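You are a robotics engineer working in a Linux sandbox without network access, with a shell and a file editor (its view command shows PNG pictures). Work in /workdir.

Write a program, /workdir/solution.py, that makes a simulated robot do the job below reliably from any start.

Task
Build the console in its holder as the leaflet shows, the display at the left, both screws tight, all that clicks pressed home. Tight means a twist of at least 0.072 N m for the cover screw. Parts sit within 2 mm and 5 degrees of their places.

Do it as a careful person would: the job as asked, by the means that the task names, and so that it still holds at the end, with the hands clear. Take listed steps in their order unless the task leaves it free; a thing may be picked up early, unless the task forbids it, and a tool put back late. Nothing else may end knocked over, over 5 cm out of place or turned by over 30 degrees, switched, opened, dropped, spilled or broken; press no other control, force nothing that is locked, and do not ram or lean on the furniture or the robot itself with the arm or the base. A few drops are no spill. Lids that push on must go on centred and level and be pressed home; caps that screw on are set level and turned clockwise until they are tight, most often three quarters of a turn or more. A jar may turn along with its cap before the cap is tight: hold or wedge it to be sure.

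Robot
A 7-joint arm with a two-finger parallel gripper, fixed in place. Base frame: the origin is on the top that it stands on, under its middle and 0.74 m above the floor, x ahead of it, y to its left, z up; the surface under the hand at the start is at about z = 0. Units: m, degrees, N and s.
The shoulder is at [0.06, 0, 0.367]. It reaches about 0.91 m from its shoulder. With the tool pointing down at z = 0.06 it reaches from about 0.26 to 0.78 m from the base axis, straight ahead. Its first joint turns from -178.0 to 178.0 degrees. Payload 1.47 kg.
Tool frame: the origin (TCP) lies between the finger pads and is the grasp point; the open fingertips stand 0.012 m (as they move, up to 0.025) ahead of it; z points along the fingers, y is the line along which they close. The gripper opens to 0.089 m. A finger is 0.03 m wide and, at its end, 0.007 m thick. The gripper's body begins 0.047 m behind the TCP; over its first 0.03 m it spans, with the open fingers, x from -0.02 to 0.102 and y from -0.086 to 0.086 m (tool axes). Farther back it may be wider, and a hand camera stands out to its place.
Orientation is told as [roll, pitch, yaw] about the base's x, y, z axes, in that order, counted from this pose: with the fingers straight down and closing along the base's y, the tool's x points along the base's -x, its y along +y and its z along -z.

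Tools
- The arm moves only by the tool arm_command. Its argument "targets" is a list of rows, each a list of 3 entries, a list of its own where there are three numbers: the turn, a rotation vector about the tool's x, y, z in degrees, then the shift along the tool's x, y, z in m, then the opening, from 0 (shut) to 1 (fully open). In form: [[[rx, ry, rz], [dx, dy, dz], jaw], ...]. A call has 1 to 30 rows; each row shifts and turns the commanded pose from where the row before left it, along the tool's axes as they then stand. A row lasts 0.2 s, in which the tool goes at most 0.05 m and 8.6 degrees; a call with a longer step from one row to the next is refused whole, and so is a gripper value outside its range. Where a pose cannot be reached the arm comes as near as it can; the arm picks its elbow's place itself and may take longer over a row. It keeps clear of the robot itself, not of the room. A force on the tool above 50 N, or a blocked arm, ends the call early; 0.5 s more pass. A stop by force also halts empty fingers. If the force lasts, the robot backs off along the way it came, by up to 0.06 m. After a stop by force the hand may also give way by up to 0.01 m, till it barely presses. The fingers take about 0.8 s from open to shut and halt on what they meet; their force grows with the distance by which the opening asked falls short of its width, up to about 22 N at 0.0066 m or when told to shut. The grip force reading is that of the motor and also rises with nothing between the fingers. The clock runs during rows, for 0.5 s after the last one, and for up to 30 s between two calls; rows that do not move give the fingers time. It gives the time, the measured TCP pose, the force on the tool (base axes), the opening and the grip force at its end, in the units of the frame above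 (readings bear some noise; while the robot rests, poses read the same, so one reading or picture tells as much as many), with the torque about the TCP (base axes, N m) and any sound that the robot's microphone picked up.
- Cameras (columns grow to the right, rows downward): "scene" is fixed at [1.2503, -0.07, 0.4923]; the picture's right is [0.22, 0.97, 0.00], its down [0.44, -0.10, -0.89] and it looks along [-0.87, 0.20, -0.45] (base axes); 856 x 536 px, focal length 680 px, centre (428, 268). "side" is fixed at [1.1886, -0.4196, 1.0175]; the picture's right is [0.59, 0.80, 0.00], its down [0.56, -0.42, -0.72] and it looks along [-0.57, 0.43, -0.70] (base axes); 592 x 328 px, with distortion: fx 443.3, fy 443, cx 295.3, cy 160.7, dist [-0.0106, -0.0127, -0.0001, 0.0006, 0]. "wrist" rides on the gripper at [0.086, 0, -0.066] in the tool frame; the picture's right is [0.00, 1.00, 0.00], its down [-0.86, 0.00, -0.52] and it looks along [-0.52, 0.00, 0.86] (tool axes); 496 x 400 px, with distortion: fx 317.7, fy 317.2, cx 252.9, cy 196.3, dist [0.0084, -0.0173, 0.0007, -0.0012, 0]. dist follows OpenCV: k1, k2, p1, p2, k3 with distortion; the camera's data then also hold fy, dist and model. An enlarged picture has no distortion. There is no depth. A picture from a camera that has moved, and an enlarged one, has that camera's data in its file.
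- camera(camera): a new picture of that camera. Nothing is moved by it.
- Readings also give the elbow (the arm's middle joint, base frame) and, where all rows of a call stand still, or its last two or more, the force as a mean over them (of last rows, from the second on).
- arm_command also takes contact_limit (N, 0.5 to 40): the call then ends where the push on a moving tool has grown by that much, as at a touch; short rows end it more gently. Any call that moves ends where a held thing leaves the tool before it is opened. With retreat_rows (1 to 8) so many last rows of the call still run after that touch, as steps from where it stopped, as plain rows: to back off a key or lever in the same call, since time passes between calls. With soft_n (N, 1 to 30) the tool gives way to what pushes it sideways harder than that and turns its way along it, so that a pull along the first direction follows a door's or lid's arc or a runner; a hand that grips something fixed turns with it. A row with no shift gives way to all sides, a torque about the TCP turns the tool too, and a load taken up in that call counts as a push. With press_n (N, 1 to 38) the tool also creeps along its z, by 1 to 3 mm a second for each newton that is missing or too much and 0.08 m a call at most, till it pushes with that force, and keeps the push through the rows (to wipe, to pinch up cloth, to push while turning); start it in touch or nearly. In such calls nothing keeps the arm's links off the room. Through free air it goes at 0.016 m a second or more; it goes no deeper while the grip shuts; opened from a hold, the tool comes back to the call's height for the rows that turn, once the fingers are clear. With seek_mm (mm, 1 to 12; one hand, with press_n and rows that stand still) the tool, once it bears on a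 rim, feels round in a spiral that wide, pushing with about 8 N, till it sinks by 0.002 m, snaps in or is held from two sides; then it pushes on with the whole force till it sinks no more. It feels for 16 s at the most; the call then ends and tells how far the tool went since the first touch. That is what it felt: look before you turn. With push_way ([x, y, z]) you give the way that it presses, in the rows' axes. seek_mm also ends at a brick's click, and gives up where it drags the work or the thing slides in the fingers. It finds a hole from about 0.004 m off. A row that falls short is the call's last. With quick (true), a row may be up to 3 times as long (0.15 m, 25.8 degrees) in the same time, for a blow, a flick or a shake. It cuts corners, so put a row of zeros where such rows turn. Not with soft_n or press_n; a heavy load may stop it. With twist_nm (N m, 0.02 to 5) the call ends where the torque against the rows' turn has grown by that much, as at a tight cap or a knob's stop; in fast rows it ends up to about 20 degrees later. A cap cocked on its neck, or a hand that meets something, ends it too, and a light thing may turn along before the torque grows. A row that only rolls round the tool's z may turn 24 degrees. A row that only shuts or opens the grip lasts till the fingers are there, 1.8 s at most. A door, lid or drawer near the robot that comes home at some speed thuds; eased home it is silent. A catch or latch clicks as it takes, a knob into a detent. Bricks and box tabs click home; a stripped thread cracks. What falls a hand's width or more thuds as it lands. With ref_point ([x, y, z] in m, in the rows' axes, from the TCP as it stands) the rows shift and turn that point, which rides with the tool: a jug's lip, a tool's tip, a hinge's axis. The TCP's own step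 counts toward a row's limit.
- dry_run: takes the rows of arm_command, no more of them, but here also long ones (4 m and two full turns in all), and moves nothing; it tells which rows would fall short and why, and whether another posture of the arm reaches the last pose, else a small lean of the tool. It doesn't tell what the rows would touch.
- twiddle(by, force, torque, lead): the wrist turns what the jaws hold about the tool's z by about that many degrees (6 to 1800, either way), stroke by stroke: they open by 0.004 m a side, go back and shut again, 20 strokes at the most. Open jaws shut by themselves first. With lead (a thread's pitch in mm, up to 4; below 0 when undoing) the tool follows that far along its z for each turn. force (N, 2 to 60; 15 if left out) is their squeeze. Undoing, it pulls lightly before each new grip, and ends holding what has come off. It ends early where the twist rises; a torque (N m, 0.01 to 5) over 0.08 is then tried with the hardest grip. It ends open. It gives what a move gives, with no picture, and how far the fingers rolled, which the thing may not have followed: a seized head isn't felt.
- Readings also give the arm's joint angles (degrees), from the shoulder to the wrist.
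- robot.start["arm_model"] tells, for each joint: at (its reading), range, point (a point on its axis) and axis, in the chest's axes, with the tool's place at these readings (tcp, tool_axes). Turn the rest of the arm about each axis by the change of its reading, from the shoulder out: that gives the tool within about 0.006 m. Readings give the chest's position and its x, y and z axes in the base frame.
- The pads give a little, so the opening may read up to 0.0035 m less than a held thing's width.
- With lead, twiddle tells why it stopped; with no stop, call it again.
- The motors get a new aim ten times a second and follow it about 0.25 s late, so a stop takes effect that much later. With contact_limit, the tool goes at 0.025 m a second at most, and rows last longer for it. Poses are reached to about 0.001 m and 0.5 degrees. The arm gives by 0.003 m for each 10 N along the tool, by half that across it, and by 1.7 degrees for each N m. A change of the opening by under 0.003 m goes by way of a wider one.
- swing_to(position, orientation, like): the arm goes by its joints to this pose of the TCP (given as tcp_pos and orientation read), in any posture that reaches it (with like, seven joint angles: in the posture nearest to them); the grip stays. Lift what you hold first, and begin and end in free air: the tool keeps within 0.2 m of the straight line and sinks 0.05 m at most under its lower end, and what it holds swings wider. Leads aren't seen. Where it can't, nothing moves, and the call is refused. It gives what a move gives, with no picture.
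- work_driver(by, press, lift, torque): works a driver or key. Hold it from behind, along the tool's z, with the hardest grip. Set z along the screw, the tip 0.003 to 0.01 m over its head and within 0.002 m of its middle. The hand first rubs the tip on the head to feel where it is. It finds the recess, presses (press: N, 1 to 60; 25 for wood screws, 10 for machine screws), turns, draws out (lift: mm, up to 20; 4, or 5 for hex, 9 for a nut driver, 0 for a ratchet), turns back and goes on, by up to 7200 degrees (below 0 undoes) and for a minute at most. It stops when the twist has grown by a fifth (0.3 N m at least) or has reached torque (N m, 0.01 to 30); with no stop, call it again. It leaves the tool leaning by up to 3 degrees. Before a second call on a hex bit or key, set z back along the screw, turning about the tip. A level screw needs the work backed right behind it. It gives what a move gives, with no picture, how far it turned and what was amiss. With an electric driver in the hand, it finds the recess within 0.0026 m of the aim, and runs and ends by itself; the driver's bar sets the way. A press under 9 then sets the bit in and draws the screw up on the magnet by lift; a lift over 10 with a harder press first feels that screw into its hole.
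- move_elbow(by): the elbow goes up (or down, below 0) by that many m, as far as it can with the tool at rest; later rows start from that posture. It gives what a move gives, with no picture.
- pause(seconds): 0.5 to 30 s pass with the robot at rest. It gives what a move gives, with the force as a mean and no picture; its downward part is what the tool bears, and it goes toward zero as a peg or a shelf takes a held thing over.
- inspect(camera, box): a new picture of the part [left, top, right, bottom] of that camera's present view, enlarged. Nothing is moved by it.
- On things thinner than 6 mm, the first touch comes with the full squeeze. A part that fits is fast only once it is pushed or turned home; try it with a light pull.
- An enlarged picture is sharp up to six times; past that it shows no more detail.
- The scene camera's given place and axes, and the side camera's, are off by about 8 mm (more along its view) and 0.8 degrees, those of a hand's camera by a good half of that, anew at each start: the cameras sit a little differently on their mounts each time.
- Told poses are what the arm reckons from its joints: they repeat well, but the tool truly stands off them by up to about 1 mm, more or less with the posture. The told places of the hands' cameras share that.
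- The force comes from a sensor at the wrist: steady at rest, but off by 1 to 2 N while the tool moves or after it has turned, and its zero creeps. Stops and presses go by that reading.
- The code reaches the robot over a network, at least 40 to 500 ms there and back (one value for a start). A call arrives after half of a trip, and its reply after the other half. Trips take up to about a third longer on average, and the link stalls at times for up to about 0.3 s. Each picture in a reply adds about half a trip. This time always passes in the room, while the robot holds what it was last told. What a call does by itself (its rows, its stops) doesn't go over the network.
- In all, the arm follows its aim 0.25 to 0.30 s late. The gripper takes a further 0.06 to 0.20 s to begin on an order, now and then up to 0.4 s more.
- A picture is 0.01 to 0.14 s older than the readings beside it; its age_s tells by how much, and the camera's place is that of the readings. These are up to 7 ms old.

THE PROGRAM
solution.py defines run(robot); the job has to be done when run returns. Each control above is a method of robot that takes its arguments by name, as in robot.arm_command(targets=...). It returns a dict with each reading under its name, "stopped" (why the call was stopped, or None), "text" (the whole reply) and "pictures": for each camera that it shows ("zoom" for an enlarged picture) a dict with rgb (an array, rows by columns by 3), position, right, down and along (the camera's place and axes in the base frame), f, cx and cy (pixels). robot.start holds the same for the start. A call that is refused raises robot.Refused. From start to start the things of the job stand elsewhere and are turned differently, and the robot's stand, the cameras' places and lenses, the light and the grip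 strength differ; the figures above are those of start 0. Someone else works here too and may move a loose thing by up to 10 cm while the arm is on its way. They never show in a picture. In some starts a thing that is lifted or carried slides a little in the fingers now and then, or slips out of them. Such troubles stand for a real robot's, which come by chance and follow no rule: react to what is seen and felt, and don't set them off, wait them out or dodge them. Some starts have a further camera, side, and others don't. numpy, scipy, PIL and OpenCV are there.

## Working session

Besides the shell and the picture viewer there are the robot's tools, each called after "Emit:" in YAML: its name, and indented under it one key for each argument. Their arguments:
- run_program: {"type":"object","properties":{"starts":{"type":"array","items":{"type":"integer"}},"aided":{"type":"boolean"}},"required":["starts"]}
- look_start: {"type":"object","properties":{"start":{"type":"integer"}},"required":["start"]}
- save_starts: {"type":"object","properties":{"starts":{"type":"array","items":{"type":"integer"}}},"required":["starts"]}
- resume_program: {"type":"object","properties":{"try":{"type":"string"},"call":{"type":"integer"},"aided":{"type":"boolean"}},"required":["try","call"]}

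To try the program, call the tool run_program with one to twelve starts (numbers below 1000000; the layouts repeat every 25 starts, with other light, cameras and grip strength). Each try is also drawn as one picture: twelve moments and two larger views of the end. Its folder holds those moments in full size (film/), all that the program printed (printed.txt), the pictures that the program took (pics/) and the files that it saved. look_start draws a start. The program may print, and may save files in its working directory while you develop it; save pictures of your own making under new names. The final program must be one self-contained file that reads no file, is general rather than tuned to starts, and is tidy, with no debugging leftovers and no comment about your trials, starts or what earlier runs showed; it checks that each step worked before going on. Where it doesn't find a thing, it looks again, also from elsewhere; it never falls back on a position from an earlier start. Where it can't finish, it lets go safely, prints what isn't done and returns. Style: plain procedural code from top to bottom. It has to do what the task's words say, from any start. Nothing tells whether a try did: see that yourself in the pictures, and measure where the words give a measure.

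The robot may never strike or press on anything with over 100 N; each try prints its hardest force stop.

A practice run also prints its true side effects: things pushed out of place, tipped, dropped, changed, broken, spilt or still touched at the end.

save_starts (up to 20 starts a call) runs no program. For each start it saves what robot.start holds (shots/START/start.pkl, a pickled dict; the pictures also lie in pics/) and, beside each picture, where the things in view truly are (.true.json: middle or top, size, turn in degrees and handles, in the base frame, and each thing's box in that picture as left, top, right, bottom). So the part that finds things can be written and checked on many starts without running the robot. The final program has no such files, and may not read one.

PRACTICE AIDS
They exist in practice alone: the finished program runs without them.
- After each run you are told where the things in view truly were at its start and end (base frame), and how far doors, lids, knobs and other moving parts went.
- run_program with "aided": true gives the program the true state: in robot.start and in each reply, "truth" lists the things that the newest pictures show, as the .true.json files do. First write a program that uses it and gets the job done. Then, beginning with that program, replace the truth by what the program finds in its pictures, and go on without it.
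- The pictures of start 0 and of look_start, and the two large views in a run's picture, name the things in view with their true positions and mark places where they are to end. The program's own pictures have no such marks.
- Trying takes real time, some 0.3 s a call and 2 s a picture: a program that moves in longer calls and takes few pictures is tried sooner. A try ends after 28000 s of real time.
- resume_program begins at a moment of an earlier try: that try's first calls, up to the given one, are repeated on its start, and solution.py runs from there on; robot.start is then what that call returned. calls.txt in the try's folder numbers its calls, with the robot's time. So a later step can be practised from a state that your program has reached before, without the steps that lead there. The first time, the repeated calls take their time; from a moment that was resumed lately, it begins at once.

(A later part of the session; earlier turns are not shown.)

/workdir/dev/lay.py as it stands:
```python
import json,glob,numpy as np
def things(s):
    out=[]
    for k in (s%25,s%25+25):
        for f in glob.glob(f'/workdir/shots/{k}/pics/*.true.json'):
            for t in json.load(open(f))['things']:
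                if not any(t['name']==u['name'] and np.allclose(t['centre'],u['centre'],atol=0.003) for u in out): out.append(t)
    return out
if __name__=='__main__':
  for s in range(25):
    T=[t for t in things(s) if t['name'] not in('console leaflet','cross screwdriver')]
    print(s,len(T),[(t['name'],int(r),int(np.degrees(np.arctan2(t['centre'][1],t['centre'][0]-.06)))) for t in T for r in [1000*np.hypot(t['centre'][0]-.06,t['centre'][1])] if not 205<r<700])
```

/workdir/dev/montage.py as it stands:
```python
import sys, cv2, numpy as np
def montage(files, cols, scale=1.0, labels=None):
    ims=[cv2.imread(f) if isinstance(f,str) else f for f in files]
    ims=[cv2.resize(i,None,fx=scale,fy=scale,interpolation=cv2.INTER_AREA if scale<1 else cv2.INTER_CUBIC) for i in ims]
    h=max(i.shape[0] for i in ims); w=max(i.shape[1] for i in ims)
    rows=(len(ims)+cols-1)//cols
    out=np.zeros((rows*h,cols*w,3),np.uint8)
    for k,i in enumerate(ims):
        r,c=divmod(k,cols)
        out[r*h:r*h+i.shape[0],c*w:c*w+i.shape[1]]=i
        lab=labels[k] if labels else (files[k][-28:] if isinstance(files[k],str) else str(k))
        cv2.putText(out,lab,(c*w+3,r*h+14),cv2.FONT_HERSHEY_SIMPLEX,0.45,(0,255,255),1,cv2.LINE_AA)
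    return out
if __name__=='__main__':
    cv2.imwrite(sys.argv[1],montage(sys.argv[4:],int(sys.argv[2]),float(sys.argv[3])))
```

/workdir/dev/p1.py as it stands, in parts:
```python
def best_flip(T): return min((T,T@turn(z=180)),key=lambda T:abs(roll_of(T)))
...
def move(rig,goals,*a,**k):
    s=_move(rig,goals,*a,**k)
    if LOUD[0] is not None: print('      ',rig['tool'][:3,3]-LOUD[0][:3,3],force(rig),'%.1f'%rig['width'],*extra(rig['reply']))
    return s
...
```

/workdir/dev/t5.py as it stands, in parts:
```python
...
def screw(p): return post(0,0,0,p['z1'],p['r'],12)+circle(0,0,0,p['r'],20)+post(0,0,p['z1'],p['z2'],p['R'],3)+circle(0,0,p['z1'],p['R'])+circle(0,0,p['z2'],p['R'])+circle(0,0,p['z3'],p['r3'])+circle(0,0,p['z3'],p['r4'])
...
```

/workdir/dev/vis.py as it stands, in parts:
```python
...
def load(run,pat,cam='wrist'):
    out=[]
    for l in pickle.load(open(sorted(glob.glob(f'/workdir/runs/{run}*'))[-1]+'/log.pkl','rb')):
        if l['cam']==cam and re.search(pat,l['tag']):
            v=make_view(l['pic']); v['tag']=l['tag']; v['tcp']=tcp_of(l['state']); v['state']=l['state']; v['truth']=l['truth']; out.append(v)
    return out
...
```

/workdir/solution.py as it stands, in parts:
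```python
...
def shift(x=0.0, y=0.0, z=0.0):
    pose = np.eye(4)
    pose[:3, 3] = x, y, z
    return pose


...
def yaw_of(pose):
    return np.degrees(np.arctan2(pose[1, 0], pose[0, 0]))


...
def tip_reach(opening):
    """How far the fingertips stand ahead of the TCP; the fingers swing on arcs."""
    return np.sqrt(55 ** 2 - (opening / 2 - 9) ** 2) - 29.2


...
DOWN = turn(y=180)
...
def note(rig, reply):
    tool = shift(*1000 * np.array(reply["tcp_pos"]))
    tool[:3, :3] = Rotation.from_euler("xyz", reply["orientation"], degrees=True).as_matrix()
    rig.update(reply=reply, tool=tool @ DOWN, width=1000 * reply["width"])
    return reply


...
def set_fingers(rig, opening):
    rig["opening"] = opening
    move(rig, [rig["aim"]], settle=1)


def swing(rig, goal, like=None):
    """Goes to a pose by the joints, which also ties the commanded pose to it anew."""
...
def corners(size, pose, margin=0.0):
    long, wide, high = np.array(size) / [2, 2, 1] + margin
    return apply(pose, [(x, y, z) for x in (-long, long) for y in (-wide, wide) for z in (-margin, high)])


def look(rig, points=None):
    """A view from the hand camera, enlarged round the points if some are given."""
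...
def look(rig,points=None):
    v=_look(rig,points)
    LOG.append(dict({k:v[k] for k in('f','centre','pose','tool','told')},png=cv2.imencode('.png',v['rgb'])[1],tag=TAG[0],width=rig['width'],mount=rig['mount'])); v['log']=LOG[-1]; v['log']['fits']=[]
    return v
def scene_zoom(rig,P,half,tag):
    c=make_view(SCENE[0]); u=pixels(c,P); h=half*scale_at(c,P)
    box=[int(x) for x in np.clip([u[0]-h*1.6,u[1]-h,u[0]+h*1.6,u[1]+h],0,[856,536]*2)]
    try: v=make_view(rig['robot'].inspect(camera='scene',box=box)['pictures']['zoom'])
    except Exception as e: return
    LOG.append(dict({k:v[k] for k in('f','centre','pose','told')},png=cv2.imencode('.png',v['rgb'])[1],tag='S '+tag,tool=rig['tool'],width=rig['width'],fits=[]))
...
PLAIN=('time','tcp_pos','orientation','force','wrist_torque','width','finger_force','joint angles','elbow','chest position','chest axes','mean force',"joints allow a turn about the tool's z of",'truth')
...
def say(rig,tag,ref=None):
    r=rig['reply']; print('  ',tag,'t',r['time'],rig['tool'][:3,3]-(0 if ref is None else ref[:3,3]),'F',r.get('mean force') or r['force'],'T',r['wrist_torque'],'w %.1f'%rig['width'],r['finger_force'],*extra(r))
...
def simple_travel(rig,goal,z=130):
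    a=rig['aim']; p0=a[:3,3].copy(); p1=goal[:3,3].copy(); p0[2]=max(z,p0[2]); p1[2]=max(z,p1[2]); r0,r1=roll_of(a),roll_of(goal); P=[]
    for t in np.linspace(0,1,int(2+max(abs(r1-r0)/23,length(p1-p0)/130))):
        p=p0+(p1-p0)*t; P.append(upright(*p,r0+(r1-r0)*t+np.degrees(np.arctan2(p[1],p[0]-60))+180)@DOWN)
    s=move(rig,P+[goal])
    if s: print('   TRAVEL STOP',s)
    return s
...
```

```bash
cd /workdir && cat src/f_route.py dev/mk.py dev/h0.py dev/p1.py
```

```text
# ---------------------------------------------------------------- routes and grasps

STAND = (solid_box(-16, 43, 68, 100, 308, 346) + solid_round(0, 0, 0, 68, 113) + solid_round(60, 0, 100, 112, 64)
         + solid_round(60, 0, 100, 300, 50) + solid_round(60, 0, 280, 460, 95) + solid_round(-110, 160, 100, 1200, 45))
CRUISING_HEIGHT = 75.0


def box_points(low, high, gap):
    """Points all over the faces of a box."""
    axes = [np.linspace(a, b, int(abs(b - a) / gap) + 2) for a, b in zip(low, high)]
    points = np.stack(np.meshgrid(*axes), -1).reshape(-1, 3)
    return points[np.any((points == low) | (points == high), 1)]


HAND_BODY = np.concatenate([box_points((-22, -55, -90), (36, 55, -45), 20), box_points((76, -15, -106), (115, 15, -64), 14),
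                            box_points((-57, -20, -125), (-30, 20, -82), 20), box_points((-40, -53, -180), (75, 53, -110), 35),
                            box_points((-45, -45, -300), (45, 45, -210), 45)])


def hand_points(opening):
    tip, half = tip_reach(opening), opening / 2
    finger = np.concatenate([box_points((-13, half, tip - 1), (13, half + 7, tip), 5),
                             box_points((-16, half, tip - 40), (16, half + 7, tip - 3), 10),
                             box_points((-9, half + 12, tip - 30), (9, half + 13, tip - 10), 10),
                             box_points((-16, half + 13, -50), (20, half + 46, tip - 48), 18)])
    return np.concatenate([finger, finger * [1, -1, 1], HAND_BODY])


def moving_points(opening, name=None, held=None):
    """Points on the hand and on the part that it holds, in the tool's frame."""
    if name is None:
        return hand_points(opening)
    long, wide, high = PARTS[name]["size"]
    return np.r_[hand_points(opening), apply(held, box_points((-long / 2, -wide / 2, 0), (long / 2, wide / 2, high), 14))]


def bulk(size):
    return solid_round(0, 0, 0, size[2], size[0] / 2) if size[0] == size[1] else solid_box(0, 0, 0, size[2], *size[:2])


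def obstacles(rig, skip=None):
    parts = [(bulk(PARTS[name]["size"]), pose) for name, pose in rig["poses"].items() if name != skip]
    return [(STAND, np.eye(4))] + rig["fixtures"] + parts


def clearance(points, poses, things):
    """The least gap between the points, taken to each of the poses, and the things' solids."""
    points, least = np.concatenate([apply(pose, points) for pose in poses]), 1000.0
    for shape, pose in things:
        for _, normals, limits in shape:
            turned = normals @ pose[:3, :3].T
            least = min(least, (turned @ points.T - (limits + turned @ pose[:3, 3])[:, None]).max(0).min())
    return least


def in_reach(pose, slack=0.0):
    """Whether the arm can put its wrist where this pose needs it, neither folded up nor stretched out."""
    shoulder = apply(inverse(pose), SHOULDER)
    return 150 + slack < np.hypot(length(shoulder[:2]) - 76, shoulder[2] + 247) < 642 - slack


def to_polar(pose):
    """Distance and bearing from the shoulder, height, the hand's roll (0: camera outward) and its lean."""
    x, y = pose[:2, 3] - SHOULDER[:2]
    bearing = np.degrees(np.arctan2(y, x))
    local = turn(z=-bearing) @ pose
    lean = np.array([local[1, 2], -local[0, 2]])
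    lean *= tilt_of(local @ DOWN) / max(length(lean), 1e-9)
    return np.array([np.hypot(x, y), bearing, pose[2, 3], yaw_of(turn(*-lean) @ local), *lean])


def from_polar(polar):
    distance, bearing, height, roll = polar[:4]
    return upright(*SHOULDER[:2], height, bearing) @ shift(distance) @ turn(*polar[4:]) @ turn(z=roll + 180) @ DOWN


def passable(points, poses, things, margin):
    dense = between(poses[0], poses, 20.0, 8.0)
    return all(in_reach(pose) for pose in dense) and clearance(points, dense, things) > margin


def way_up(pose, points, things):
    """Poses from this one up to the cruising height, if need be drawing away from the robot's stand."""
    rise = shift(z=max(0.0, CRUISING_HEIGHT - apply(pose, points)[:, 2].min()))
    outward = pose[:2, 3] - SHOULDER[:2]
    outward = outward / length(outward) * (1 if length(outward) < 450 else -1)
    margin = min(8.0, clearance(points, [pose], things) - 1)
    for distance in (0, 40, 80, 130, 180):
        away = shift(*distance * outward) @ pose
        for way in ([pose, rise @ away], [pose, away, rise @ away]):
            if in_reach(way[-1], 8) and passable(points, way, things, margin):
                if clearance(points, way[-1:], things) > 12:
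                    return way
    return None


def route(rig, goal, points, things):
    """Poses that lead to the goal clear of all things, without rolling the wrist into its stop."""
    leaving, arriving = way_up(rig["aim"], points, things), way_up(goal, points, things)
    if leaving is None or arriving is None:
        return None
    first, last = to_polar(leaving[-1]), to_polar(arriving[-1])
    wrist = -rig["reply"]["joint angles"][6]
    first[3] = wrist + wrap(first[3] - wrist)
    hub = to_polar(rig["hub"])
    for extra in (0, 60, 130):
        lift = np.array([0, 0, extra, 0, 0, 0])
        turning = [np.r_[hub[:2], max(first[2], last[2]) + extra, roll, 0, 0] for roll in (first[3], last[3])]
        for stops in ([first + lift, last + lift], [first + lift, *turning, last + lift]):
            poses = []
            for a, b in zip(stops, stops[1:]):
                count = int(np.abs((b - a) / [200, 20, 200, 40, 20, 20]).max()) + 1
                poses += [from_polar(polar) for polar in np.linspace(a, b, count, endpoint=False)]
            poses = poses[0 if extra else 1:] + [from_polar(last + lift)] * (extra > 0)
            if passable(points, leaving[-1:] + poses + arriving[-1:], things, 11):
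                return leaving[1:] + poses + arriving[::-1]
    return None


def arm_can_follow(rig, poses):
    try:
        return not rig["robot"].dry_run(targets=rows_through(rig["aim"], poses, rig["opening"])).get("would fall short")
    except rig["robot"].Refused:
        return False


def grip_pose(grip, yaw=0.0, lean=0.0, offset=0.0):
    """The tool's pose in a part's frame. A leaning hand takes the part with the low corners of its fingers."""
    place, hand_turn, width, height = grip
    inset = min(12.0, (1.2 + width / 12) / max(np.tan(np.radians(abs(lean))), 1e-6))
    side = 1 if lean >= 0 else -1
    corner = upright(place, 0, height + 3, hand_turn + yaw) @ DOWN @ shift(offset - side * inset)
    return corner @ turn(y=lean) @ shift(side * 12, 0, 3 - tip_reach(width))


"""mk.py LAYOUT file... : experiment build with rough places of one layout"""
import sys,glob,pickle
sys.path.insert(0,'/workdir/dev')
from lay import things
exec(open('/workdir/dev/vis.py').read())
s=int(sys.argv[1]); N={'console shell':'shell','console cover':'cover','display window':'window','speed knob':'knob'}; R={}
for t in things(s):
    n=N.get(t['name'],t['name'])
    if n=='cover screw': n='right screw' if 'left screw' in R else 'left screw'
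    R[n]=(1000*t['centre'][0],1000*t['centre'][1],1000*t['foot_top_z'][0],t['yaw'])
v=make_view(pickle.load(open(f'/workdir/shots/{s}/start.pkl','rb'))['pictures']['scene']); c=v['light']
m=((c[...,2]>1.5*c[...,0]+10)&(c[...,2]>1.25*c[...,1])).astype(np.uint8); n,lab,st,_=cv2.connectedComponentsWithStats(cv2.dilate(m,np.ones((3,3))))
best=None
for i in range(1,n):
    P=on_level(v,np.argwhere((lab==i)&(m>0))[:,::-1],11)[:,:2].astype(np.float32); (x,y),(a,b),an=cv2.minAreaRect(P); e=abs(max(a,b)-285)+abs(min(a,b)-68)
    if best is None or e<best[0]: best=e,x,y
print(best,R)
src=''.join(open(f).read() for f in sorted(glob.glob('/workdir/src/[a-f]_*.py')))
src+=f'ROUGH={{k:upright(*v) for k,v in {R!r}.items()}}\nHOLD=upright({best[1]},{best[2]},8,{R["console leaflet"][3]})\n'
open('/workdir/solution.py','w').write(src+open('/workdir/dev/h0.py').read()+''.join(open(f'/workdir/dev/{f}.py').read() for f in sys.argv[2:]))

# ---- dev harness
import pickle, time, traceback
np.set_printoptions(precision=2,suppress=True,linewidth=170)
LOG=[]; TAG=['']
_look=look
def look(rig,points=None):
    v=_look(rig,points)
    LOG.append(dict({k:v[k] for k in('f','centre','pose','tool','told')},png=cv2.imencode('.png',v['rgb'])[1],tag=TAG[0],width=rig['width'],mount=rig['mount'])); v['log']=LOG[-1]; v['log']['fits']=[]
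    return v
def scene_zoom(rig,P,half,tag):
    c=make_view(SCENE[0]); u=pixels(c,P); h=half*scale_at(c,P)
    box=[int(x) for x in np.clip([u[0]-h*1.6,u[1]-h,u[0]+h*1.6,u[1]+h],0,[856,536]*2)]
    try: v=make_view(rig['robot'].inspect(camera='scene',box=box)['pictures']['zoom'])
    except Exception as e: return
    LOG.append(dict({k:v[k] for k in('f','centre','pose','told')},png=cv2.imencode('.png',v['rgb'])[1],tag='S '+tag,tool=rig['tool'],width=rig['width'],fits=[]))
SCENE=[None]
PLAIN=('time','tcp_pos','orientation','force','wrist_torque','width','finger_force','joint angles','elbow','chest position','chest axes','mean force',"joints allow a turn about the tool's z of",'truth')
def extra(r): return [l[:60] if 'as much as was asked' in l else l for l in r['text'].split('\n') if l.split(':')[0] not in PLAIN]
def say(rig,tag,ref=None):
    r=rig['reply']; print('  ',tag,'t',r['time'],rig['tool'][:3,3]-(0 if ref is None else ref[:3,3]),'F',r.get('mean force') or r['force'],'T',r['wrist_torque'],'w %.1f'%rig['width'],r['finger_force'],*extra(r))
def dump(rig):
    pickle.dump(LOG,open('log.pkl','wb'))
NAMES={'console shell':'shell','console cover':'cover','display window':'window','speed knob':'knob'}
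def new_rig(robot):
    rig={'robot':robot,'opening':WIDE_OPEN}; note(rig,robot.start); rig['aim']=rig['tool']
    pics=robot.start.get('pictures') or {}
    rig['wrist']=make_view(pics['wrist'] if 'wrist' in pics else robot.camera(camera='wrist')['pictures']['wrist']); rig['mount']=inverse(rig['tool'])@rig['wrist']['told']
    SCENE[0]=pics['scene'] if 'scene' in pics else robot.camera(camera='scene')['pictures']['scene']
    return rig
def roll_of(T): return wrap(yaw_of(T)-np.degrees(np.arctan2(T[1,3],T[0,3]-60)))
def simple_travel(rig,goal,z=130):
    a=rig['aim']; p0=a[:3,3].copy(); p1=goal[:3,3].copy(); p0[2]=max(z,p0[2]); p1[2]=max(z,p1[2]); r0,r1=roll_of(a),roll_of(goal); P=[]
    for t in np.linspace(0,1,int(2+max(abs(r1-r0)/23,length(p1-p0)/130))):
        p=p0+(p1-p0)*t; P.append(upright(*p,r0+(r1-r0)*t+np.degrees(np.arctan2(p[1],p[0]-60))+180)@DOWN)
    s=move(rig,P+[goal])
    if s: print('   TRAVEL STOP',s)
    return s
def run(robot):
    rig=new_rig(robot)
    try: job(rig)
    except Exception: traceback.print_exc()
    dump(rig)
def best_flip(T): return min((T,T@turn(z=180)),key=lambda T:abs(roll_of(T)))
def fit(name,pose,views,spread,**kw):
    T,sh=refine(PARTS[name]['shape'] if name in PARTS else HOLDER,pose,views,spread,**kw)
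    for v in views: v['log']['fits']=[f for f in v['log']['fits'] if f[0]!=name]+[(name,T)]
    return T,sh
def blue_frame(view):
    c=view['light']; m=((c[...,2]>1.4*c[...,0]+10)&(c[...,2]>1.2*c[...,1])).astype(np.uint8); n,lab=cv2.connectedComponents(cv2.dilate(m,np.ones((3,3))))
    best=(1e9,None)
    for i in range(1,n):
        P=on_level(view,np.argwhere((lab==i)&(m>0))[:,::-1],11)[:,:2].astype(np.float32); (x,y),(a,b),an=cv2.minAreaRect(P); e=abs(max(a,b)-285)+abs(min(a,b)-68)
        if e<best[0]: best=e,upright(x,y,8,an+90*(b>a))
    return best
def setup(rig):
    H=HOLD; TAG[0]='calib'
    simple_travel(rig,best_flip(H@shift(0,0,300)@DOWN)@shift(70)); F=calibrate_mount(rig); M0=rig['mount']
    TAG[0]='holder'; v=look(rig); e,H=blue_frame(v)
    if H[:3,0]@HOLD[:3,0]<0: H=H@turn(z=180)
    H,sh=fit('holder',H,[v],(5,5,.5,.01,.01,2),reach=1.5); print(len(F),e,H[:3,3],yaw_of(H),sh)
    V=[]
    for x,a,back in((-130,0,0),(130,0,50),(130,70,0),(-130,70,40)):
        G=best_flip(H@shift(x,0,70)@DOWN); G=G@turn(z=a*np.sign(roll_of(G))); simple_travel(rig,G@shift(-back),90); V.append(look(rig,corners((30,63,6),H@shift(x),5)))
    H,sh=polish_mount(rig,F,V+[v],H); print(H[:3,3],yaw_of(H),sh,to_six(inverse(M0)@rig['mount']))
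    for v in V: v['log'].update(pose=v['pose'],fits=[('holder',H)])
    rig['holder']=H; rig['console']=H; rig['built']={}
LOUD=[None]; DEPTH=[0]
_move=move
def move(rig,goals,*a,**k):
    s=_move(rig,goals,*a,**k)
    if LOUD[0] is not None: print('      ',rig['tool'][:3,3]-LOUD[0][:3,3],force(rig),'%.1f'%rig['width'],*extra(rig['reply']))
    return s
def pick(rig,name,pose,off=0):
    part=PARTS[name]; x,a,w,h=part['grips'][0]; seat=rig['console']@shift(*part['seat']); print(name)
    opts=[]
    for sym in ([0] if part['period']==360 else [0,180] if part['period'] else range(0,360,15)):
        for flip in(0,180):
            g=shift(x+off,0,h+tip_reach(w))@turn(z=flip)@DOWN; P=pose@turn(z=sym)
            opts.append((abs(roll_of(P@g))**3*(100 if length(P[:2,3])<330 else 1)+abs(roll_of(seat@g))**3,len(opts),P,g))
    _,_,pose,g=min(opts,key=lambda o:o[:2]); rnd=part['period']==0
    rig['opening']=WIDE_OPEN; TAG[0]=name+' look'
    simple_travel(rig,shift(z=60)@pose@g@shift(-60*(abs(roll_of(pose@g))>60 or length(pose[:2,3])>350))); swing(rig,rig['aim']); v1=look(rig,corners(part['size'],pose,12))
    T,m=search(part['shape'],[pose@turn(z=a) for a in([0] if rnd else np.arange(-2,2.1,1))],v1,(10,10,0)); T,sh=fit(name,T,[v1],(3,3,.01,.01,.01,.01 if rnd else 3))
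    move(rig,[shift(z=30)@T@g]); v2=look(rig,corners(part['size'],T,4)); T,sh2=fit(name,T,[v1,v2],(3,3,1,.01,.01,.01 if rnd else 3))
    print('   found',to_six(inverse(pose)@T),'%.2f %.2f %.2f'%(m,sh,sh2))
    o=max(w+10,24); set_fingers(rig,o); touch(rig,shift(z=-T[2,3])@T@g); set_fingers(rig,0); say(rig,'shut',T@g)
    TAG[0]=name+' grasp'; v=look(rig,corners(part['size'],T,3)); T2,sh=fit(name,T,[v],(1,1,.01,.3,.01,.01 if rnd else 1),frame=T); held=inverse(rig['tool'])@T2
    print('   grasp',to_six(g@held),'%.2f'%sh); rig['held']=held
def hover(rig,name,up=25):
    part=PARTS[name]; held=rig['held']; rnd=part['period']==0
    seat=rig['console']@shift(*part['seat']); G=seat@inverse(held)
    move(rig,[shift(z=30)@rig['aim']],step=15,settle=0); t0=time.process_time()
    rig['poses']={k:rig['built'].get(k,P) for k,P in ROUGH.items() if k in PARTS}; rig['fixtures']=[]; rig['hub']=rig['holder']
    W=route(rig,shift(z=up+25)@G,moving_points(rig['width'],name,held),obstacles(rig,name)); print('   route',len(W),'%.2f'%(time.process_time()-t0),arm_can_follow(rig,W),move(rig,W)); swing(rig,shift(z=up)@G); move(rig,[rig['aim']],settle=0); TAG[0]=name+' hover'
    v=look(rig,np.r_[corners(part['size'],seat,12),corners(part['size'],shift(z=up)@seat,3)])
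    T=rig['tool']@held; T2,sh=fit(name,T,[v],(1,1,.01,.3,.5,.01 if rnd else 1)); print('   hover',to_six(inverse(T)@T2),'%.2f'%sh,end=' ')
    T3,sh=refine(part['shape'],T,[v],(2,1,2,.3,2,.01 if rnd else 1)); print('free',to_six(inverse(T)@T3),'%.2f'%sh)
    rig['held']=held=inverse(rig['tool'])@T2
    base=BASE.get(name)
    if base:
        B=rig['built'][base]; others=[(part['shape'],T2)]+[(PARTS[k]['shape'],P) for k,P in rig['built'].items() if k!=base and k!='window']+[(HOLDER,rig['holder'])]
        B2,sh=fit(base,B,[v],(.7,.7,.01,.01,.01,.1),others=others,frame=seat); seat2=B2@inverse(B)@seat; print('   target',to_six(inverse(seat)@seat2),'%.2f'%sh)
        seat=B2@shift(*(np.array(part['seat'])-PARTS[base]['seat']))
    return seat,seat@inverse(held)
Z3=[0,0,0]
def press(rig,f,n=6,**kw): note(rig,rig['robot'].arm_command(targets=[[Z3,Z3,rig['opening']/WIDE_OPEN]]*n,press_n=f,**kw))
def unload(rig,f):
    rig['aim']=rig['tool']@shift(z=f/2.65); move(rig,[rig['tool']],step=4)
def place(rig,name,up=25,f=14):
    part=PARTS[name]; seat,G=hover(rig,name,up)
    LOUD[0]=G; DEPTH[0]=push(rig,shift(z=-7)@G,f)[0]-G[2,3]; LOUD[0]=None
    set_fingers(rig,part['grips'][0][2]+5)
    check(rig,name,seat,G)
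def check(rig,name,seat,G):
    part=PARTS[name]; rnd=part['period']==0
    if move(rig,[shift(z=45)@G],step=15): move(rig,[shift(z=45)@G],step=15)
    set_fingers(rig,WIDE_OPEN); TAG[0]=name+' check'; V=[look(rig,corners(part['size'],seat,8))]
    move(rig,[shift(z=45)@G@shift(-65)]); V.append(look(rig,corners(part['size'],seat,8)))
    others=[(PARTS[k]['shape'],P) for k,P in rig['built'].items() if k!='window' and k!=name]+[(HOLDER,rig['holder'])]
    T=shift(z=DEPTH[0])@seat
    T,sh=fit(name,T,V,(1,1,2,.01,.01,.01 if rnd else 1),others=others); print('   check',to_six(inverse(rig['console'])@T),'%.2f'%sh)
    rig['built'][name]=T
    if name=='shell': rig['console']=T
    scene_zoom(rig,seat[:3,3],60,name)
    pickle.dump({k:v for k,v in rig.items() if k in('mount','holder','console','built')},open(f'state_{name}.pkl','wb'))
BASE={'display board':'shell','key board':'shell','beeper':'shell','green button':'key board','yellow button':'key board','red button':'key board','left screw':'cover','right screw':'cover','window':'cover','knob':'cover','safety tag':'cover'}
def job(rig):
    setup(rig)
    for name in PARTS:
        pick(rig,name,ROUGH[name],{'beeper':-4,'right screw':9}.get(name,0)); place(rig,name,{'cover':38,'beeper':28}.get(name,22),5 if 'screw' in name else 12)
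```

```bash
cd /workdir && ls runs/011_start12 && tail -5 runs/011_start12/calls.txt && cat dev/v2.py dev/lay.py dev/vis.py && grep -n -A25 '^left screw' runs/011_start12/printed.txt | head -80
```

```text
calls.txt
film
film.png
log.pkl
pics
printed.txt
solution.py
state_beeper.pkl
state_cover.pkl
state_display board.pkl
state_green button.pkl
state_key board.pkl
state_knob.pkl
state_left screw.pkl
state_red button.pkl
state_right screw.pkl
state_safety tag.pkl
state_shell.pkl
state_window.pkl
state_yellow button.pkl
362 449.7 s arm_command
363 449.8 s inspect
364 451.4 s arm_command
365 451.5 s inspect
366 451.7 s inspect
import sys,pickle,glob,re,time
sys.path.insert(0,'/workdir/dev')
exec(open('/workdir/dev/vis.py').read())
for f in sorted(glob.glob('/workdir/src/*.py')): exec(open(f).read())
def logof(run,pat='.'):
    out=[]
    for i,l in enumerate(pickle.load(open(sorted(glob.glob(f'/workdir/runs/{run}')or glob.glob(f'/workdir/runs/{run}*'))[-1]+'/log.pkl','rb'))):
        if re.search(pat,f"{i}:{l['tag']}"):
            rgb=cv2.imdecode(l['png'],1); out.append(dict(l,i=i,rgb=rgb,light=rgb.astype(np.float32),hiders=[(finger_solids(l['width']),l['tool'])] if 'mount' in l else []))
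    return out
def shape_of(n): return n if not isinstance(n,str) else PARTS[n]['shape'] if n in PARTS else HOLDER
if __name__=='__main__' and sys.argv[0].endswith('v2.py'):
    V=logof(sys.argv[1],sys.argv[2]); a=sys.argv[3:]+[None]*3; cols=int(a[0] or 4); sc=float(a[1] or 1)
    ims=[overlay(v,[] if a[2] else [(shape_of(n),T) for n,T in v['fits']],max(1,int(sc)),.7) for v in V]
    if any('mount' in v for v in V): ims=[i if 'mount' in v else cv2.resize(i[:,96:760],(496*max(1,int(sc)),400*max(1,int(sc))),interpolation=cv2.INTER_AREA) for i,v in zip(ims,V)]
    save(ims,cols,min(sc,1),labels=[f"{v['i']}:{v['tag']}" for v in V]); print(len(V))
import json,glob,numpy as np
def things(s):
    out=[]
    for k in (s%25,s%25+25):
        for f in glob.glob(f'/workdir/shots/{k}/pics/*.true.json'):
            for t in json.load(open(f))['things']:
                if not any(t['name']==u['name'] and np.allclose(t['centre'],u['centre'],atol=0.003) for u in out): out.append(t)
    return out
if __name__=='__main__':
  for s in range(25):
    T=[t for t in things(s) if t['name'] not in('console leaflet','cross screwdriver')]
    print(s,len(T),[(t['name'],int(r),int(np.degrees(np.arctan2(t['centre'][1],t['centre'][0]-.06)))) for t in T for r in [1000*np.hypot(t['centre'][0]-.06,t['centre'][1])] if not 205<r<700])
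import sys,pickle,glob,re,time
sys.path.insert(0,'/workdir/dev')
from montage import montage
for f in ('a_head','b_shape','d_fit'): exec(open(f'/workdir/src/{f}.py').read())
np.set_printoptions(precision=2,suppress=True,linewidth=170)
DOWN=np.diag([-1.,1,-1,1])
def tcp_of(r):
    T=shift(*1000*np.array(r['tcp_pos'])); T[:3,:3]=Rotation.from_euler('xyz',r['orientation'],degrees=True).as_matrix(); return T@DOWN
def load(run,pat,cam='wrist'):
    out=[]
    for l in pickle.load(open(sorted(glob.glob(f'/workdir/runs/{run}*'))[-1]+'/log.pkl','rb')):
        if l['cam']==cam and re.search(pat,l['tag']):
            v=make_view(l['pic']); v['tag']=l['tag']; v['tcp']=tcp_of(l['state']); v['state']=l['state']; v['truth']=l['truth']; out.append(v)
    return out
def overlay(view,things,k=2,gamma=0.7,others=()):
    im=cv2.resize((255*(view['rgb'][:,:,::-1]/255.)**gamma).astype(np.uint8),None,fx=k,fy=k,interpolation=cv2.INTER_CUBIC)
    for i,(shape,pose) in enumerate(things):
        P,W=outline(shape,pose,view,others)
        if len(P)==0: continue
        uv,n=drawn(view,pose,P,W)
        for p in uv: cv2.circle(im,tuple(int(round(x*16)) for x in (p+0.5)*k-0.5),14,[(0,0,255),(0,255,255),(255,0,255)][i%3],-1,cv2.LINE_AA,4)
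    return im
def ortho(view,frame,z,x0,x1,y0,y1,k=8,gamma=0.6):
    X,Y=np.meshgrid(np.arange(x0,x1,1/k),np.arange(y1,y0,-1/k))
    im=sample(view['rgb'][:,:,::-1].copy(),pixels(view,apply(frame,np.stack([X,Y,0*X+z],-1))))
    im=(255*(im/255.)**gamma).astype(np.uint8)
    for x in range(int(np.ceil(x0/5))*5,int(x1),5):
        for y in range(int(np.ceil(y0/5))*5,int(y1),5): cv2.circle(im,(int((x-x0)*k),int((y1-y)*k)),1,(0,0,255),-1)
        if x%10==0: cv2.putText(im,str(x),(int((x-x0)*k)-10,im.shape[0]-3),0,0.4,(0,255,255))
    for y in range(int(np.ceil(y0/10))*10,int(y1),10): cv2.putText(im,str(y),(0,int((y1-y)*k)+4),0,0.4,(0,255,255))
    return im
def save(ims,cols,scale=1,name='m1',labels=None): cv2.imwrite(f'/workdir/view/{name}.jpg',montage(ims,cols,scale,labels),[1,90])
def all_points(shape,pose,view):
    eye=apply(inverse(pose),view['pose'][:3,3]); P=[];W=[]
    for kind,a,b in shape:
        if kind=='edge': P.append(a);W.append(b)
        elif kind=='post':
            t=eye[:2]-a[:2]
            for s in(-1,1):
                an=np.arctan2(t[1],t[0])+s*np.arccos(min(1,a[2]/length(t)))
                P.append(np.c_[np.tile(a[:2]+a[2]*np.array([np.cos(an),np.sin(an)]),(len(b),1)),b]);W.append(np.tile([0,0,1.],(len(b),1)))
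    return np.concatenate(P),np.concatenate(W)
_line=line
def bundle(build,x0,sig,reaches,verbose=True):
    """build(x dict)-> list of (shape,pose,view)"""
    global line
    counts=[];ctr=[0]
    def line(a,b,gap=1.5):
        L=length(np.array(b,float)-np.array(a,float))
        if ctr[0]>=len(counts): counts.append(max(2,int(round(L/gap))))
        n=counts[ctr[0]];ctr[0]+=1
        return _line(a,b,L/n)
    keys=list(x0); x=np.array([x0[k] for k in keys],float); xp=x.copy(); s=np.array([sig.get(k,sig['*']) for k in keys])
    def B(x):
        ctr[0]=0; return build(dict(zip(keys,x)))
    for reach in reaches:
        obs=[];J=[];r=[];w=[]
        for shape,pose,view in B(x):
            P,W=all_points(shape,pose,view); eye=apply(inverse(pose),view['pose'][:3,3])
            k=inside(view,pixels(view,apply(pose,P)),5)&~hidden(apply(pose,P),view['pose'][:3,3],[(shape,pose)]+view['hiders'])&(np.abs(np.sum(W*(eye-P),1))<0.985*length(eye-P))
            if k.sum()<3: obs.append(None); continue
            uv,n=drawn(view,pose,P[k],W[k]); sc=scale_at(view,apply(pose,P[k].mean(0))); wd=max(1.6,reach*sc)
            o,c=nearest_edges(view,uv,n,wd); obs.append((k,uv,n,sc)); r.append(o/sc); w.append(c*np.maximum(0,1-(o/1.1/wd)**2)**2)
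        for i in range(len(x)):
            d=x.copy();d[i]+=0.01
            J.append(np.concatenate([((pixels(view,apply(pose,all_points(shape,pose,view)[0][o[0]]))-o[1])*o[2]).sum(1)/o[3]/0.01 for (shape,pose,view),o in zip(B(d),obs) if o is not None]))
        J=np.array(J).T;r=np.concatenate(r);w0=np.concatenate(w);w=w0/0.2**2
        H=J.T@(J*w[:,None])+np.diag(1/s**2)
        x=x+np.linalg.solve(H,J.T@(w*r)-(x-xp)/s**2)
    sd=np.sqrt(np.diag(np.linalg.inv(H)))
    line=_line
    if verbose: print('rms %.3f inl %.2f'%(np.sqrt((w*r*r).sum()/w.sum()),w0.mean()),' '.join(f'{k}={v:.2f}'+(f'(±{e:.1f})' if e>0.15 else '') for k,v,e in zip(keys,x,sd) if not k.startswith('_')))
    return dict(zip(keys,x))
D8=from_six([-0.34,0.52,-4.16,-0.16,0.13,-0.05])
def part8(name):
    V=load('005',name+'_[0-9]')
    for v in V: v['pose']=v['told']@D8
    t=[t for t in V[0]['truth'] if t['name']==name][0]
    return V,upright(1000*t['centre'][0],1000*t['centre'][1],0,t['yaw'])
110:left screw
111-   found [-0.14 -0.67 -0.45 -0.   -0.    0.  ] 0.29 0.89 0.94
112-   shut t 304.9 [ 0.13 -0.01  0.74] F [-0.09, -0.08, 0.05] T [0.01, -0.02, 0.0] w 8.8 28.1
113-   grasp [ 0.3  -0.19 -0.73 -0.69 -0.1  -0.  ] 0.96
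114-   route 4 0.01 True None
115-   hover [-0.02  0.   -0.   -0.05  0.14 -0.  ] 0.94 free [-0.53  0.01 -0.57 -0.07  0.01 -0.  ] 0.96
116-   target [-0.1  -0.02 -0.   -0.   -0.   -0.03] 0.98
117-       [0.27 0.61 4.33] [0.  0.5 0.5] 8.8 stopped in row 8: the force on the tool changed by as much a
118-       [0.27 0.61 4.23] [0.2 0.1 4.9] 8.8
119-       [0.27 0.61 4.33] [0.3 0.5 0.3] 8.8
120-   check [-124.53    0.2    19.81    0.     -0.01   -0.09] 0.99
121-right screw
122-   found [ 0.13 -0.74 -0.32 -0.   -0.    0.  ] 0.29 0.98 0.95
123-   shut t 335.7 [-0.31  0.28  0.2 ] F [0.05, -0.16, 0.05] T [0.02, 0.01, 0.0] w 8.8 27.6
124-   grasp [-0.16 -0.17 -0.17 -0.56  0.2  -0.1 ] 0.96
125-   route 3 0.01 True None
126-   hover [-0.05 -0.05 -0.   -0.13  0.2  -0.  ] 0.95 free [-0.42 -0.05 -0.36 -0.14  0.16 -0.  ] 0.93
127-   target [-0.34 -0.06  0.   -0.    0.   -0.04] 0.75
128-       [0.56 0.84 4.2 ] [0.4 0.2 0.4] 8.8 stopped in row 8: the force on the tool changed by as much a
129-       [0.56 0.84 4.2 ] [0.  0.2 3.2] 8.8
130-       [0.56 0.84 4.2 ] [-1.1 -0.2  5.4] 8.8
131-       [0.56 0.84 4.2 ] [-0.1 -0.1  0.7] 8.8
132-   check [123.21  -0.57  19.74   0.    -0.01  -0.1 ] 0.55
133-window
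134-   found [-1.09 -0.84 -2.36 -0.   -0.   -0.43] 0.40 0.65 0.91
135-   shut t 365.9 [-0.29 -0.35  2.94] F [-0.06, 0.01, 0.02] T [0.01, 0.03, 0.0] w 34.0 28.3
```

View /workdir/start0/pics/000_scene.png

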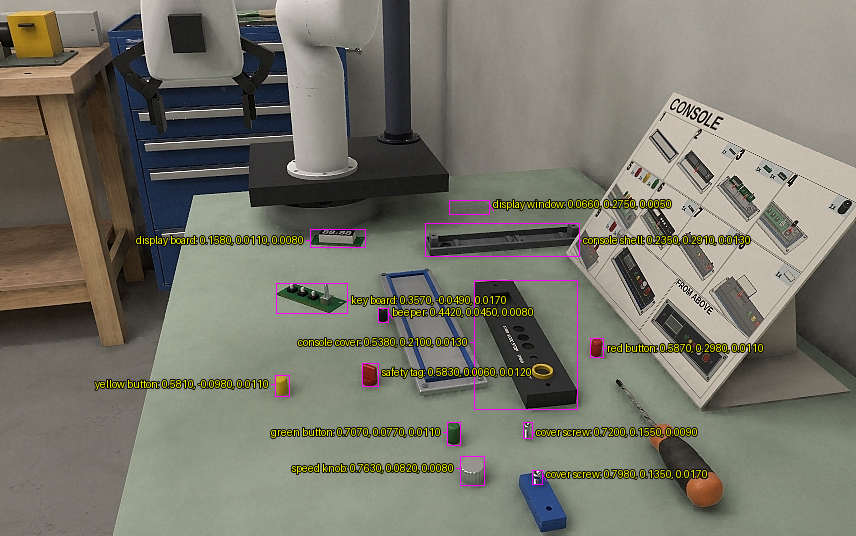

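```bash
cd /workdir && awk '$2>340 && $2<368' runs/011_start12/calls.txt; python -c "
import pickle,numpy as np
np.set_printoptions(precision=2,suppress=True)
s=pickle.load(open('runs/011_start12/state_right screw.pkl','rb'))
for k,v in s['built'].items(): print(k,v[:3,3])
"; tail -30 runs/011_start12/printed.txt
```

```text
271 340.2 s swing_to
272 341.1 s arm_command
273 341.2 s inspect
274 343.6 s arm_command
275 344.7 s arm_command
276 345.7 s arm_command
277 346.8 s arm_command
278 348.2 s arm_command
279 349.9 s arm_command
280 351.8 s arm_command
281 351.9 s inspect
282 353.4 s arm_command
283 353.6 s inspect
284 353.8 s inspect
285 357.5 s arm_command
286 358.4 s swing_to
287 358.6 s inspect
288 359.9 s arm_command
289 360.1 s inspect
290 361.6 s arm_command
291 364.5 s arm_command
292 365.9 s arm_command
293 366.1 s inspect
294 367.4 s arm_command
295 367.6 s dry_run
shell [419.84 249.56   7.22]
display board [351.39 249.28  13.03]
key board [455.88 249.32  13.16]
beeper [521.6  249.67  10.53]
green button [418.81 249.47  21.35]
yellow button [440.24 249.98  30.83]
red button [461.04 249.46  22.76]
cover [419.46 249.    15.98]
left screw [295.31 249.67  27.  ]
right screw [543.05 249.09  26.99]
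       [-0.44  0.43 -1.9 ] [-0.6 -0.4 12. ] 34.0
       [-0.74  0.43 -1.5 ] [-0.6 -0.4  1.1] 34.0
   check [-67.66  -0.16  25.18   0.    -0.02   0.46] 0.82
knob
   found [-0.29 -0.06 -1.14  0.    0.   -0.  ] 0.35 0.77 0.68
   shut t 399.2 [0.66 0.35 1.92] F [-0.11, 0.24, 1.2] T [-0.03, -0.03, -0.01] w 23.5 28.1
   grasp [-0.85  0.09 -1.92 -0.06  0.2  -0.1 ] 0.77
   route 3 0.01 True None
   hover [ 0.13 -0.01  0.    0.06 -0.43  0.  ] 0.73 free [ 0.2  -0.02  0.04  0.09 -0.59  0.  ] 0.72
   target [-0.44  0.23  0.   -0.   -0.    0.  ] 0.67
       [0.45 0.37 0.25] [ 0.   0.3 -0.3] 23.5 heard: snap stopped in row 10: the force on the tool changed by as much 
       [ 0.35  0.17 -0.05] [-0.2  0.2  2.8] 23.5
       [ 0.35  0.37 -0.15] [ 0.3 -0.7  6.7] 23.5
       [ 0.45  0.27 -0.15] [-1.   0.1 10.3] 23.5
       [ 0.45  0.37 -0.15] [ 0.2 -0.1 11.3] 23.5
       [ 0.05 -0.13 -0.05] [0.2 0.2 0.5] 23.5
   check [67.23 -0.38 29.6   0.   -0.01 -0.06] 0.68
safety tag
   found [ 0.12 -0.48 -0.18  0.   -0.   -0.29] 0.48 0.79 0.76
   shut t 432.1 [-0.35 -0.05  0.31] F [0.05, -0.02, -0.03] T [0.0, -0.01, 0.0] w 6.1 27.1
   grasp [ 0.45 -0.32 -0.31  0.21 -0.   -0.04] 0.85
   route 3 0.01 True None
   hover [ 0.06  0.    0.    0.04 -0.15  0.14] 0.85 free [-1.32  0.1  -2.06  0.1  -1.33  0.1 ] 0.80
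   target [ 0.82  0.04  0.   -0.    0.   -0.03] 0.94
       [0.46 0.53 1.19] [0.  0.  0.2] 6.1 heard: snap stopped in row 10: the force on the tool changed by as much 
       [0.06 0.13 1.09] [-0.5 -0.4  3.3] 6.1
       [0.06 0.23 1.09] [-0.5 -0.9  8.3] 6.1
       [0.16 0.33 1.09] [-1.1 -1.  11.4] 6.1
       [-0.54 -0.57  1.19] [0.9 0.6 0.2] 6.1
   check [100.92  -0.4   29.95   0.    -0.01  -0.06] 0.82
```

```bash
cd /workdir && cat > dev/st.py <<'E'
import sys,pickle,numpy as np
s=pickle.load(open(sys.argv[1],'rb'))
def r(v):
    if isinstance(v,dict): return '{'+','.join(f'{k!r}:{r(x)}' for k,x in v.items())+'}'
    return f'np.array({v.tolist()})'
open('/workdir/dev/state.py','w').write('\nSTATE='+r(s)+'\n')
E
python dev/st.py "runs/011_start12/state_right screw.pkl"
cat > dev/p2.py <<'E'

def job(rig):
    rig.update(STATE)
    name='left screw'; P=rig['built'][name]
    G=best_flip(P@shift(0,0,0.5+12.0+tip_reach(9))@DOWN)
    simple_travel(rig,shift(z=30)@G,100); swing(rig,shift(z=20)@G); set_fingers(rig,19); move(rig,[G],step=5); say(rig,'at',G)
    TAG[0]='tw'
    for i in range(8):
        look(rig,corners((9,9,6),shift(z=12)@P,8))
        r=note(rig,rig['robot'].twiddle(by=360,force=15,torque=0.1,lead=0.8)); say(rig,'tw',G); print(yaw_of(rig['tool']),r['joint angles'],r['stopped'])
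        if i==0: print(r['text'],list(r))
        print([l for l in r['text'].split('\n') if l.split(':')[0] not in PLAIN])
        if 'twist' in r['text'] : 
            pass
    look(rig,corners((9,9,6),shift(z=12)@P,8))
    rig['aim']=rig['tool']; move(rig,[shift(z=40)@rig['tool']]); look(rig,corners((9,9,6),shift(z=12)@P,8)); scene_zoom(rig,P[:3,3],40,'s')
E
python dev/mk.py 12 p1 state p2 >/dev/null; tail -c 300 dev/p1.py | tail -2; python -c "import ast;ast.parse(open('solution.py').read())"
```

```text
    for name in PARTS:
        pick(rig,name,ROUGH[name],{'beeper':-4,'right screw':9}.get(name,0)); place(rig,name,{'cover':38,'beeper':28}.get(name,22),5 if 'screw' in name else 12)
```

Emit:
resume_program:
  try: "011_start12"
  call: 284

```text
start 12: the program ran to its end; ended at 548 s after 26 calls; force stops 0; side effects: none; picture: runs/012_start12/film.png
truly, at the start (base frame, m): console shell middle [0.265, 0.412, 0.013], turned 1.0 degrees; display board middle [0.313, 0.076, 0.008], turned -65.0 degrees; key board middle [-0.031, 0.256, 0.017], turned -104.0 degrees; console cover middle [0.586, 0.377, 0.013], turned 3.0 degrees; green button middle [0.668, 0.206, 0.011], turned -65.0 degrees; yellow button middle [0.477, 0.085, 0.011], turned -32.0 degrees; red button middle [0.494, 0.173, 0.011], turned -150.0 degrees; cover screw middle [0.525, 0.137, 0.009], turned 84.0 degrees; cover screw middle [0.616, 0.148, 0.009], turned -4.0 degrees; beeper middle [0.12, 0.35, 0.008], turned 32.0 degrees; display window middle [0.199, 0.277, 0.005], turned -102.0 degrees; speed knob middle [0.442, 0.127, 0.008], turned -131.0 degrees; safety tag middle [0.61, 0.215, 0.012], turned -148.0 degrees; console leaflet middle [0.349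, 0.61, 0.133], turned 1.0 degrees
truly, at the end (base frame, m): console shell middle [0.42, 0.25, 0.021], turned 0.0 degrees; display board middle [0.352, 0.25, 0.023], turned 0.0 degrees; key board middle [0.456, 0.249, 0.032], turned 0.0 degrees; console cover middle [0.42, 0.25, 0.03], turned 0.0 degrees; green button middle [0.42, 0.249, 0.033], turned -91.0 degrees; yellow button middle [0.411, 0.085, 0.011], turned -65.0 degrees; red button middle [0.462, 0.249, 0.033], turned -165.0 degrees; cover screw middle [0.296, 0.25, 0.032], turned 60.0 degrees; cover screw middle [0.544, 0.25, 0.037], turned -15.0 degrees; display window middle [0.199, 0.277, 0.005], turned -102.0 degrees; speed knob middle [0.442, 0.127, 0.008], turned -131.0 degrees; safety tag middle [0.61, 0.215, 0.012], turned -148.0 degrees; console leaflet middle [0.349, 0.61, 0.133], turned 1.0 degrees
0001387 [47.9, 15.9, -1.0, 153.7, 0.7, 10.7, 46.5] None
time: 389.1
tcp_pos: [0.2961, 0.2494, 0.0642]
orientation: [0.3, -0.1, 179.7]
force: [-0.2, 0.0, 0.0]
mean force: [-0.26, 0.21, -0.04]
wrist_torque: [0.0, -0.02, 0.01]
width: 0.0147
finger_force: 0.1
joint angles: [47.9, 15.9, -1.0, 153.7, 0.7, 10.7, 46.5]
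elbow: [0.1482, 0.096, 0.634]
chest position: [0.0, 0.0, 0.367]
chest axes: [[1.0, 0.0, 0.0], [0.0, 1.0, 0.0], [0.0, 0.0, 1.0]]
fingers rolled: 360.0
strokes: 4 ['stopped', 'text', 'time', 'tcp_pos', 'orientation', 'force', 'mean force', 'wrist_torque', 'width', 'finger_force', 'joint angles', 'elbow', 'chest position', 'chest axes', 'fingers rolled', 'strokes', 'pictures']
['fingers rolled: 360.0', 'strokes: 4']
   tw t 416.8 [ 0.51  0.43 -1.81] F [-0.27, -0.02, 0.09] T [0.02, -0.02, 0.0] w 14.7 0.1 fingers rolled: 360.0 strokes: 4
-0.599999999999995 [49.6, 16.1, -2.3, 153.9, 1.7, 10.0, 46.3] None
['fingers rolled: 360.0', 'strokes: 4']
   tw t 444.6 [ 0.81  0.93 -2.31] F [-0.31, -0.04, 0.39] T [0.02, -0.07, -0.01] w 14.7 0.0 fingers rolled: 360.0 strokes: 4
-0.5000000000000014 [49.7, 16.3, -2.5, 153.6, 0.4, 10.2, 47.4] None
['fingers rolled: 360.0', 'strokes: 4']
   tw t 473.3 [ 0.81  0.43 -1.61] F [-0.4, -0.01, 0.25] T [0.01, -0.05, 0.01] w 15.5 0.1 fingers rolled: 360.0 strokes: 4
-0.9999999999999954 [50.9, 16.2, -3.4, 153.6, 1.6, 10.7, 47.1] None
['fingers rolled: 360.0', 'strokes: 4']
   tw t 501.1 [ 0.31  0.53 -2.41] F [-0.32, 0.2, 0.43] T [0.01, -0.04, 0.0] w 14.7 0.0 fingers rolled: 360.0 strokes: 4
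-1.3999999999999964 [52.2, 16.3, -4.4, 153.6, 1.5, 10.3, 47.8] None
['fingers rolled: 360.0', 'strokes: 4']
   tw t 529.4 [ 0.51  0.13 -1.21] F [-0.28, 0.05, 0.16] T [0.02, -0.09, 0.0] w 14.5 0.1 fingers rolled: 360.0 strokes: 4
-1.0999999999999897 [52.7, 16.0, -4.8, 154.0, 2.5, 9.8, 46.7] None
['fingers rolled: 360.0', 'strokes: 4']
   tw t 544.6 [ 0.11 -0.37  0.49] F [-0.19, 0.18, 2.63] T [-0.03, -0.01, -0.01] w 0.0 21.9 fingers rolled: 10.0 strokes: 1 stopped: the grip shut on nothing
-22.1 [58.5, 15.8, -9.3, 154.2, 7.6, 10.2, 64.2] the grip shut on nothing
['fingers rolled: 10.0', 'strokes: 1', 'stopped: the grip shut on nothing']
   tw t 545.8 [ 0.11 -0.27  0.49] F [-0.3, 0.02, 0.93] T [-0.04, -0.01, 0.0] w 0.0 22.9 fingers rolled: 0.0 strokes: 0 stopped: the grip shut on nothing
-22.100000000000005 [58.5, 15.8, -9.3, 154.2, 7.6, 10.3, 64.2] the grip shut on nothing
['fingers rolled: 0.0', 'strokes: 0', 'stopped: the grip shut on nothing']
```

```bash
cd /workdir && head -8 runs/012_start12/printed.txt; python dev/v2.py 012 . 4 0.8
```

```text
   at t 361.6 [ 0.21 -0.27  0.09] F [-0.08, 0.15, 0.05] T [0.0, -0.03, 0.0] w 19.5 0.1
   tw t 389.1 [ 0.81 -0.27 -0.91] F [-0.26, 0.21, -0.04] T [0.0, -0.02, 0.01] w 14.7 0.1 fingers rolled: 360.0 strokes: 4
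-0.30000000000001387 [47.9, 15.9, -1.0, 153.7, 0.7, 10.7, 46.5] None
time: 389.1
tcp_pos: [0.2961, 0.2494, 0.0642]
orientation: [0.3, -0.1, 179.7]
force: [-0.2, 0.0, 0.0]
mean force: [-0.26, 0.21, -0.04]
11
```

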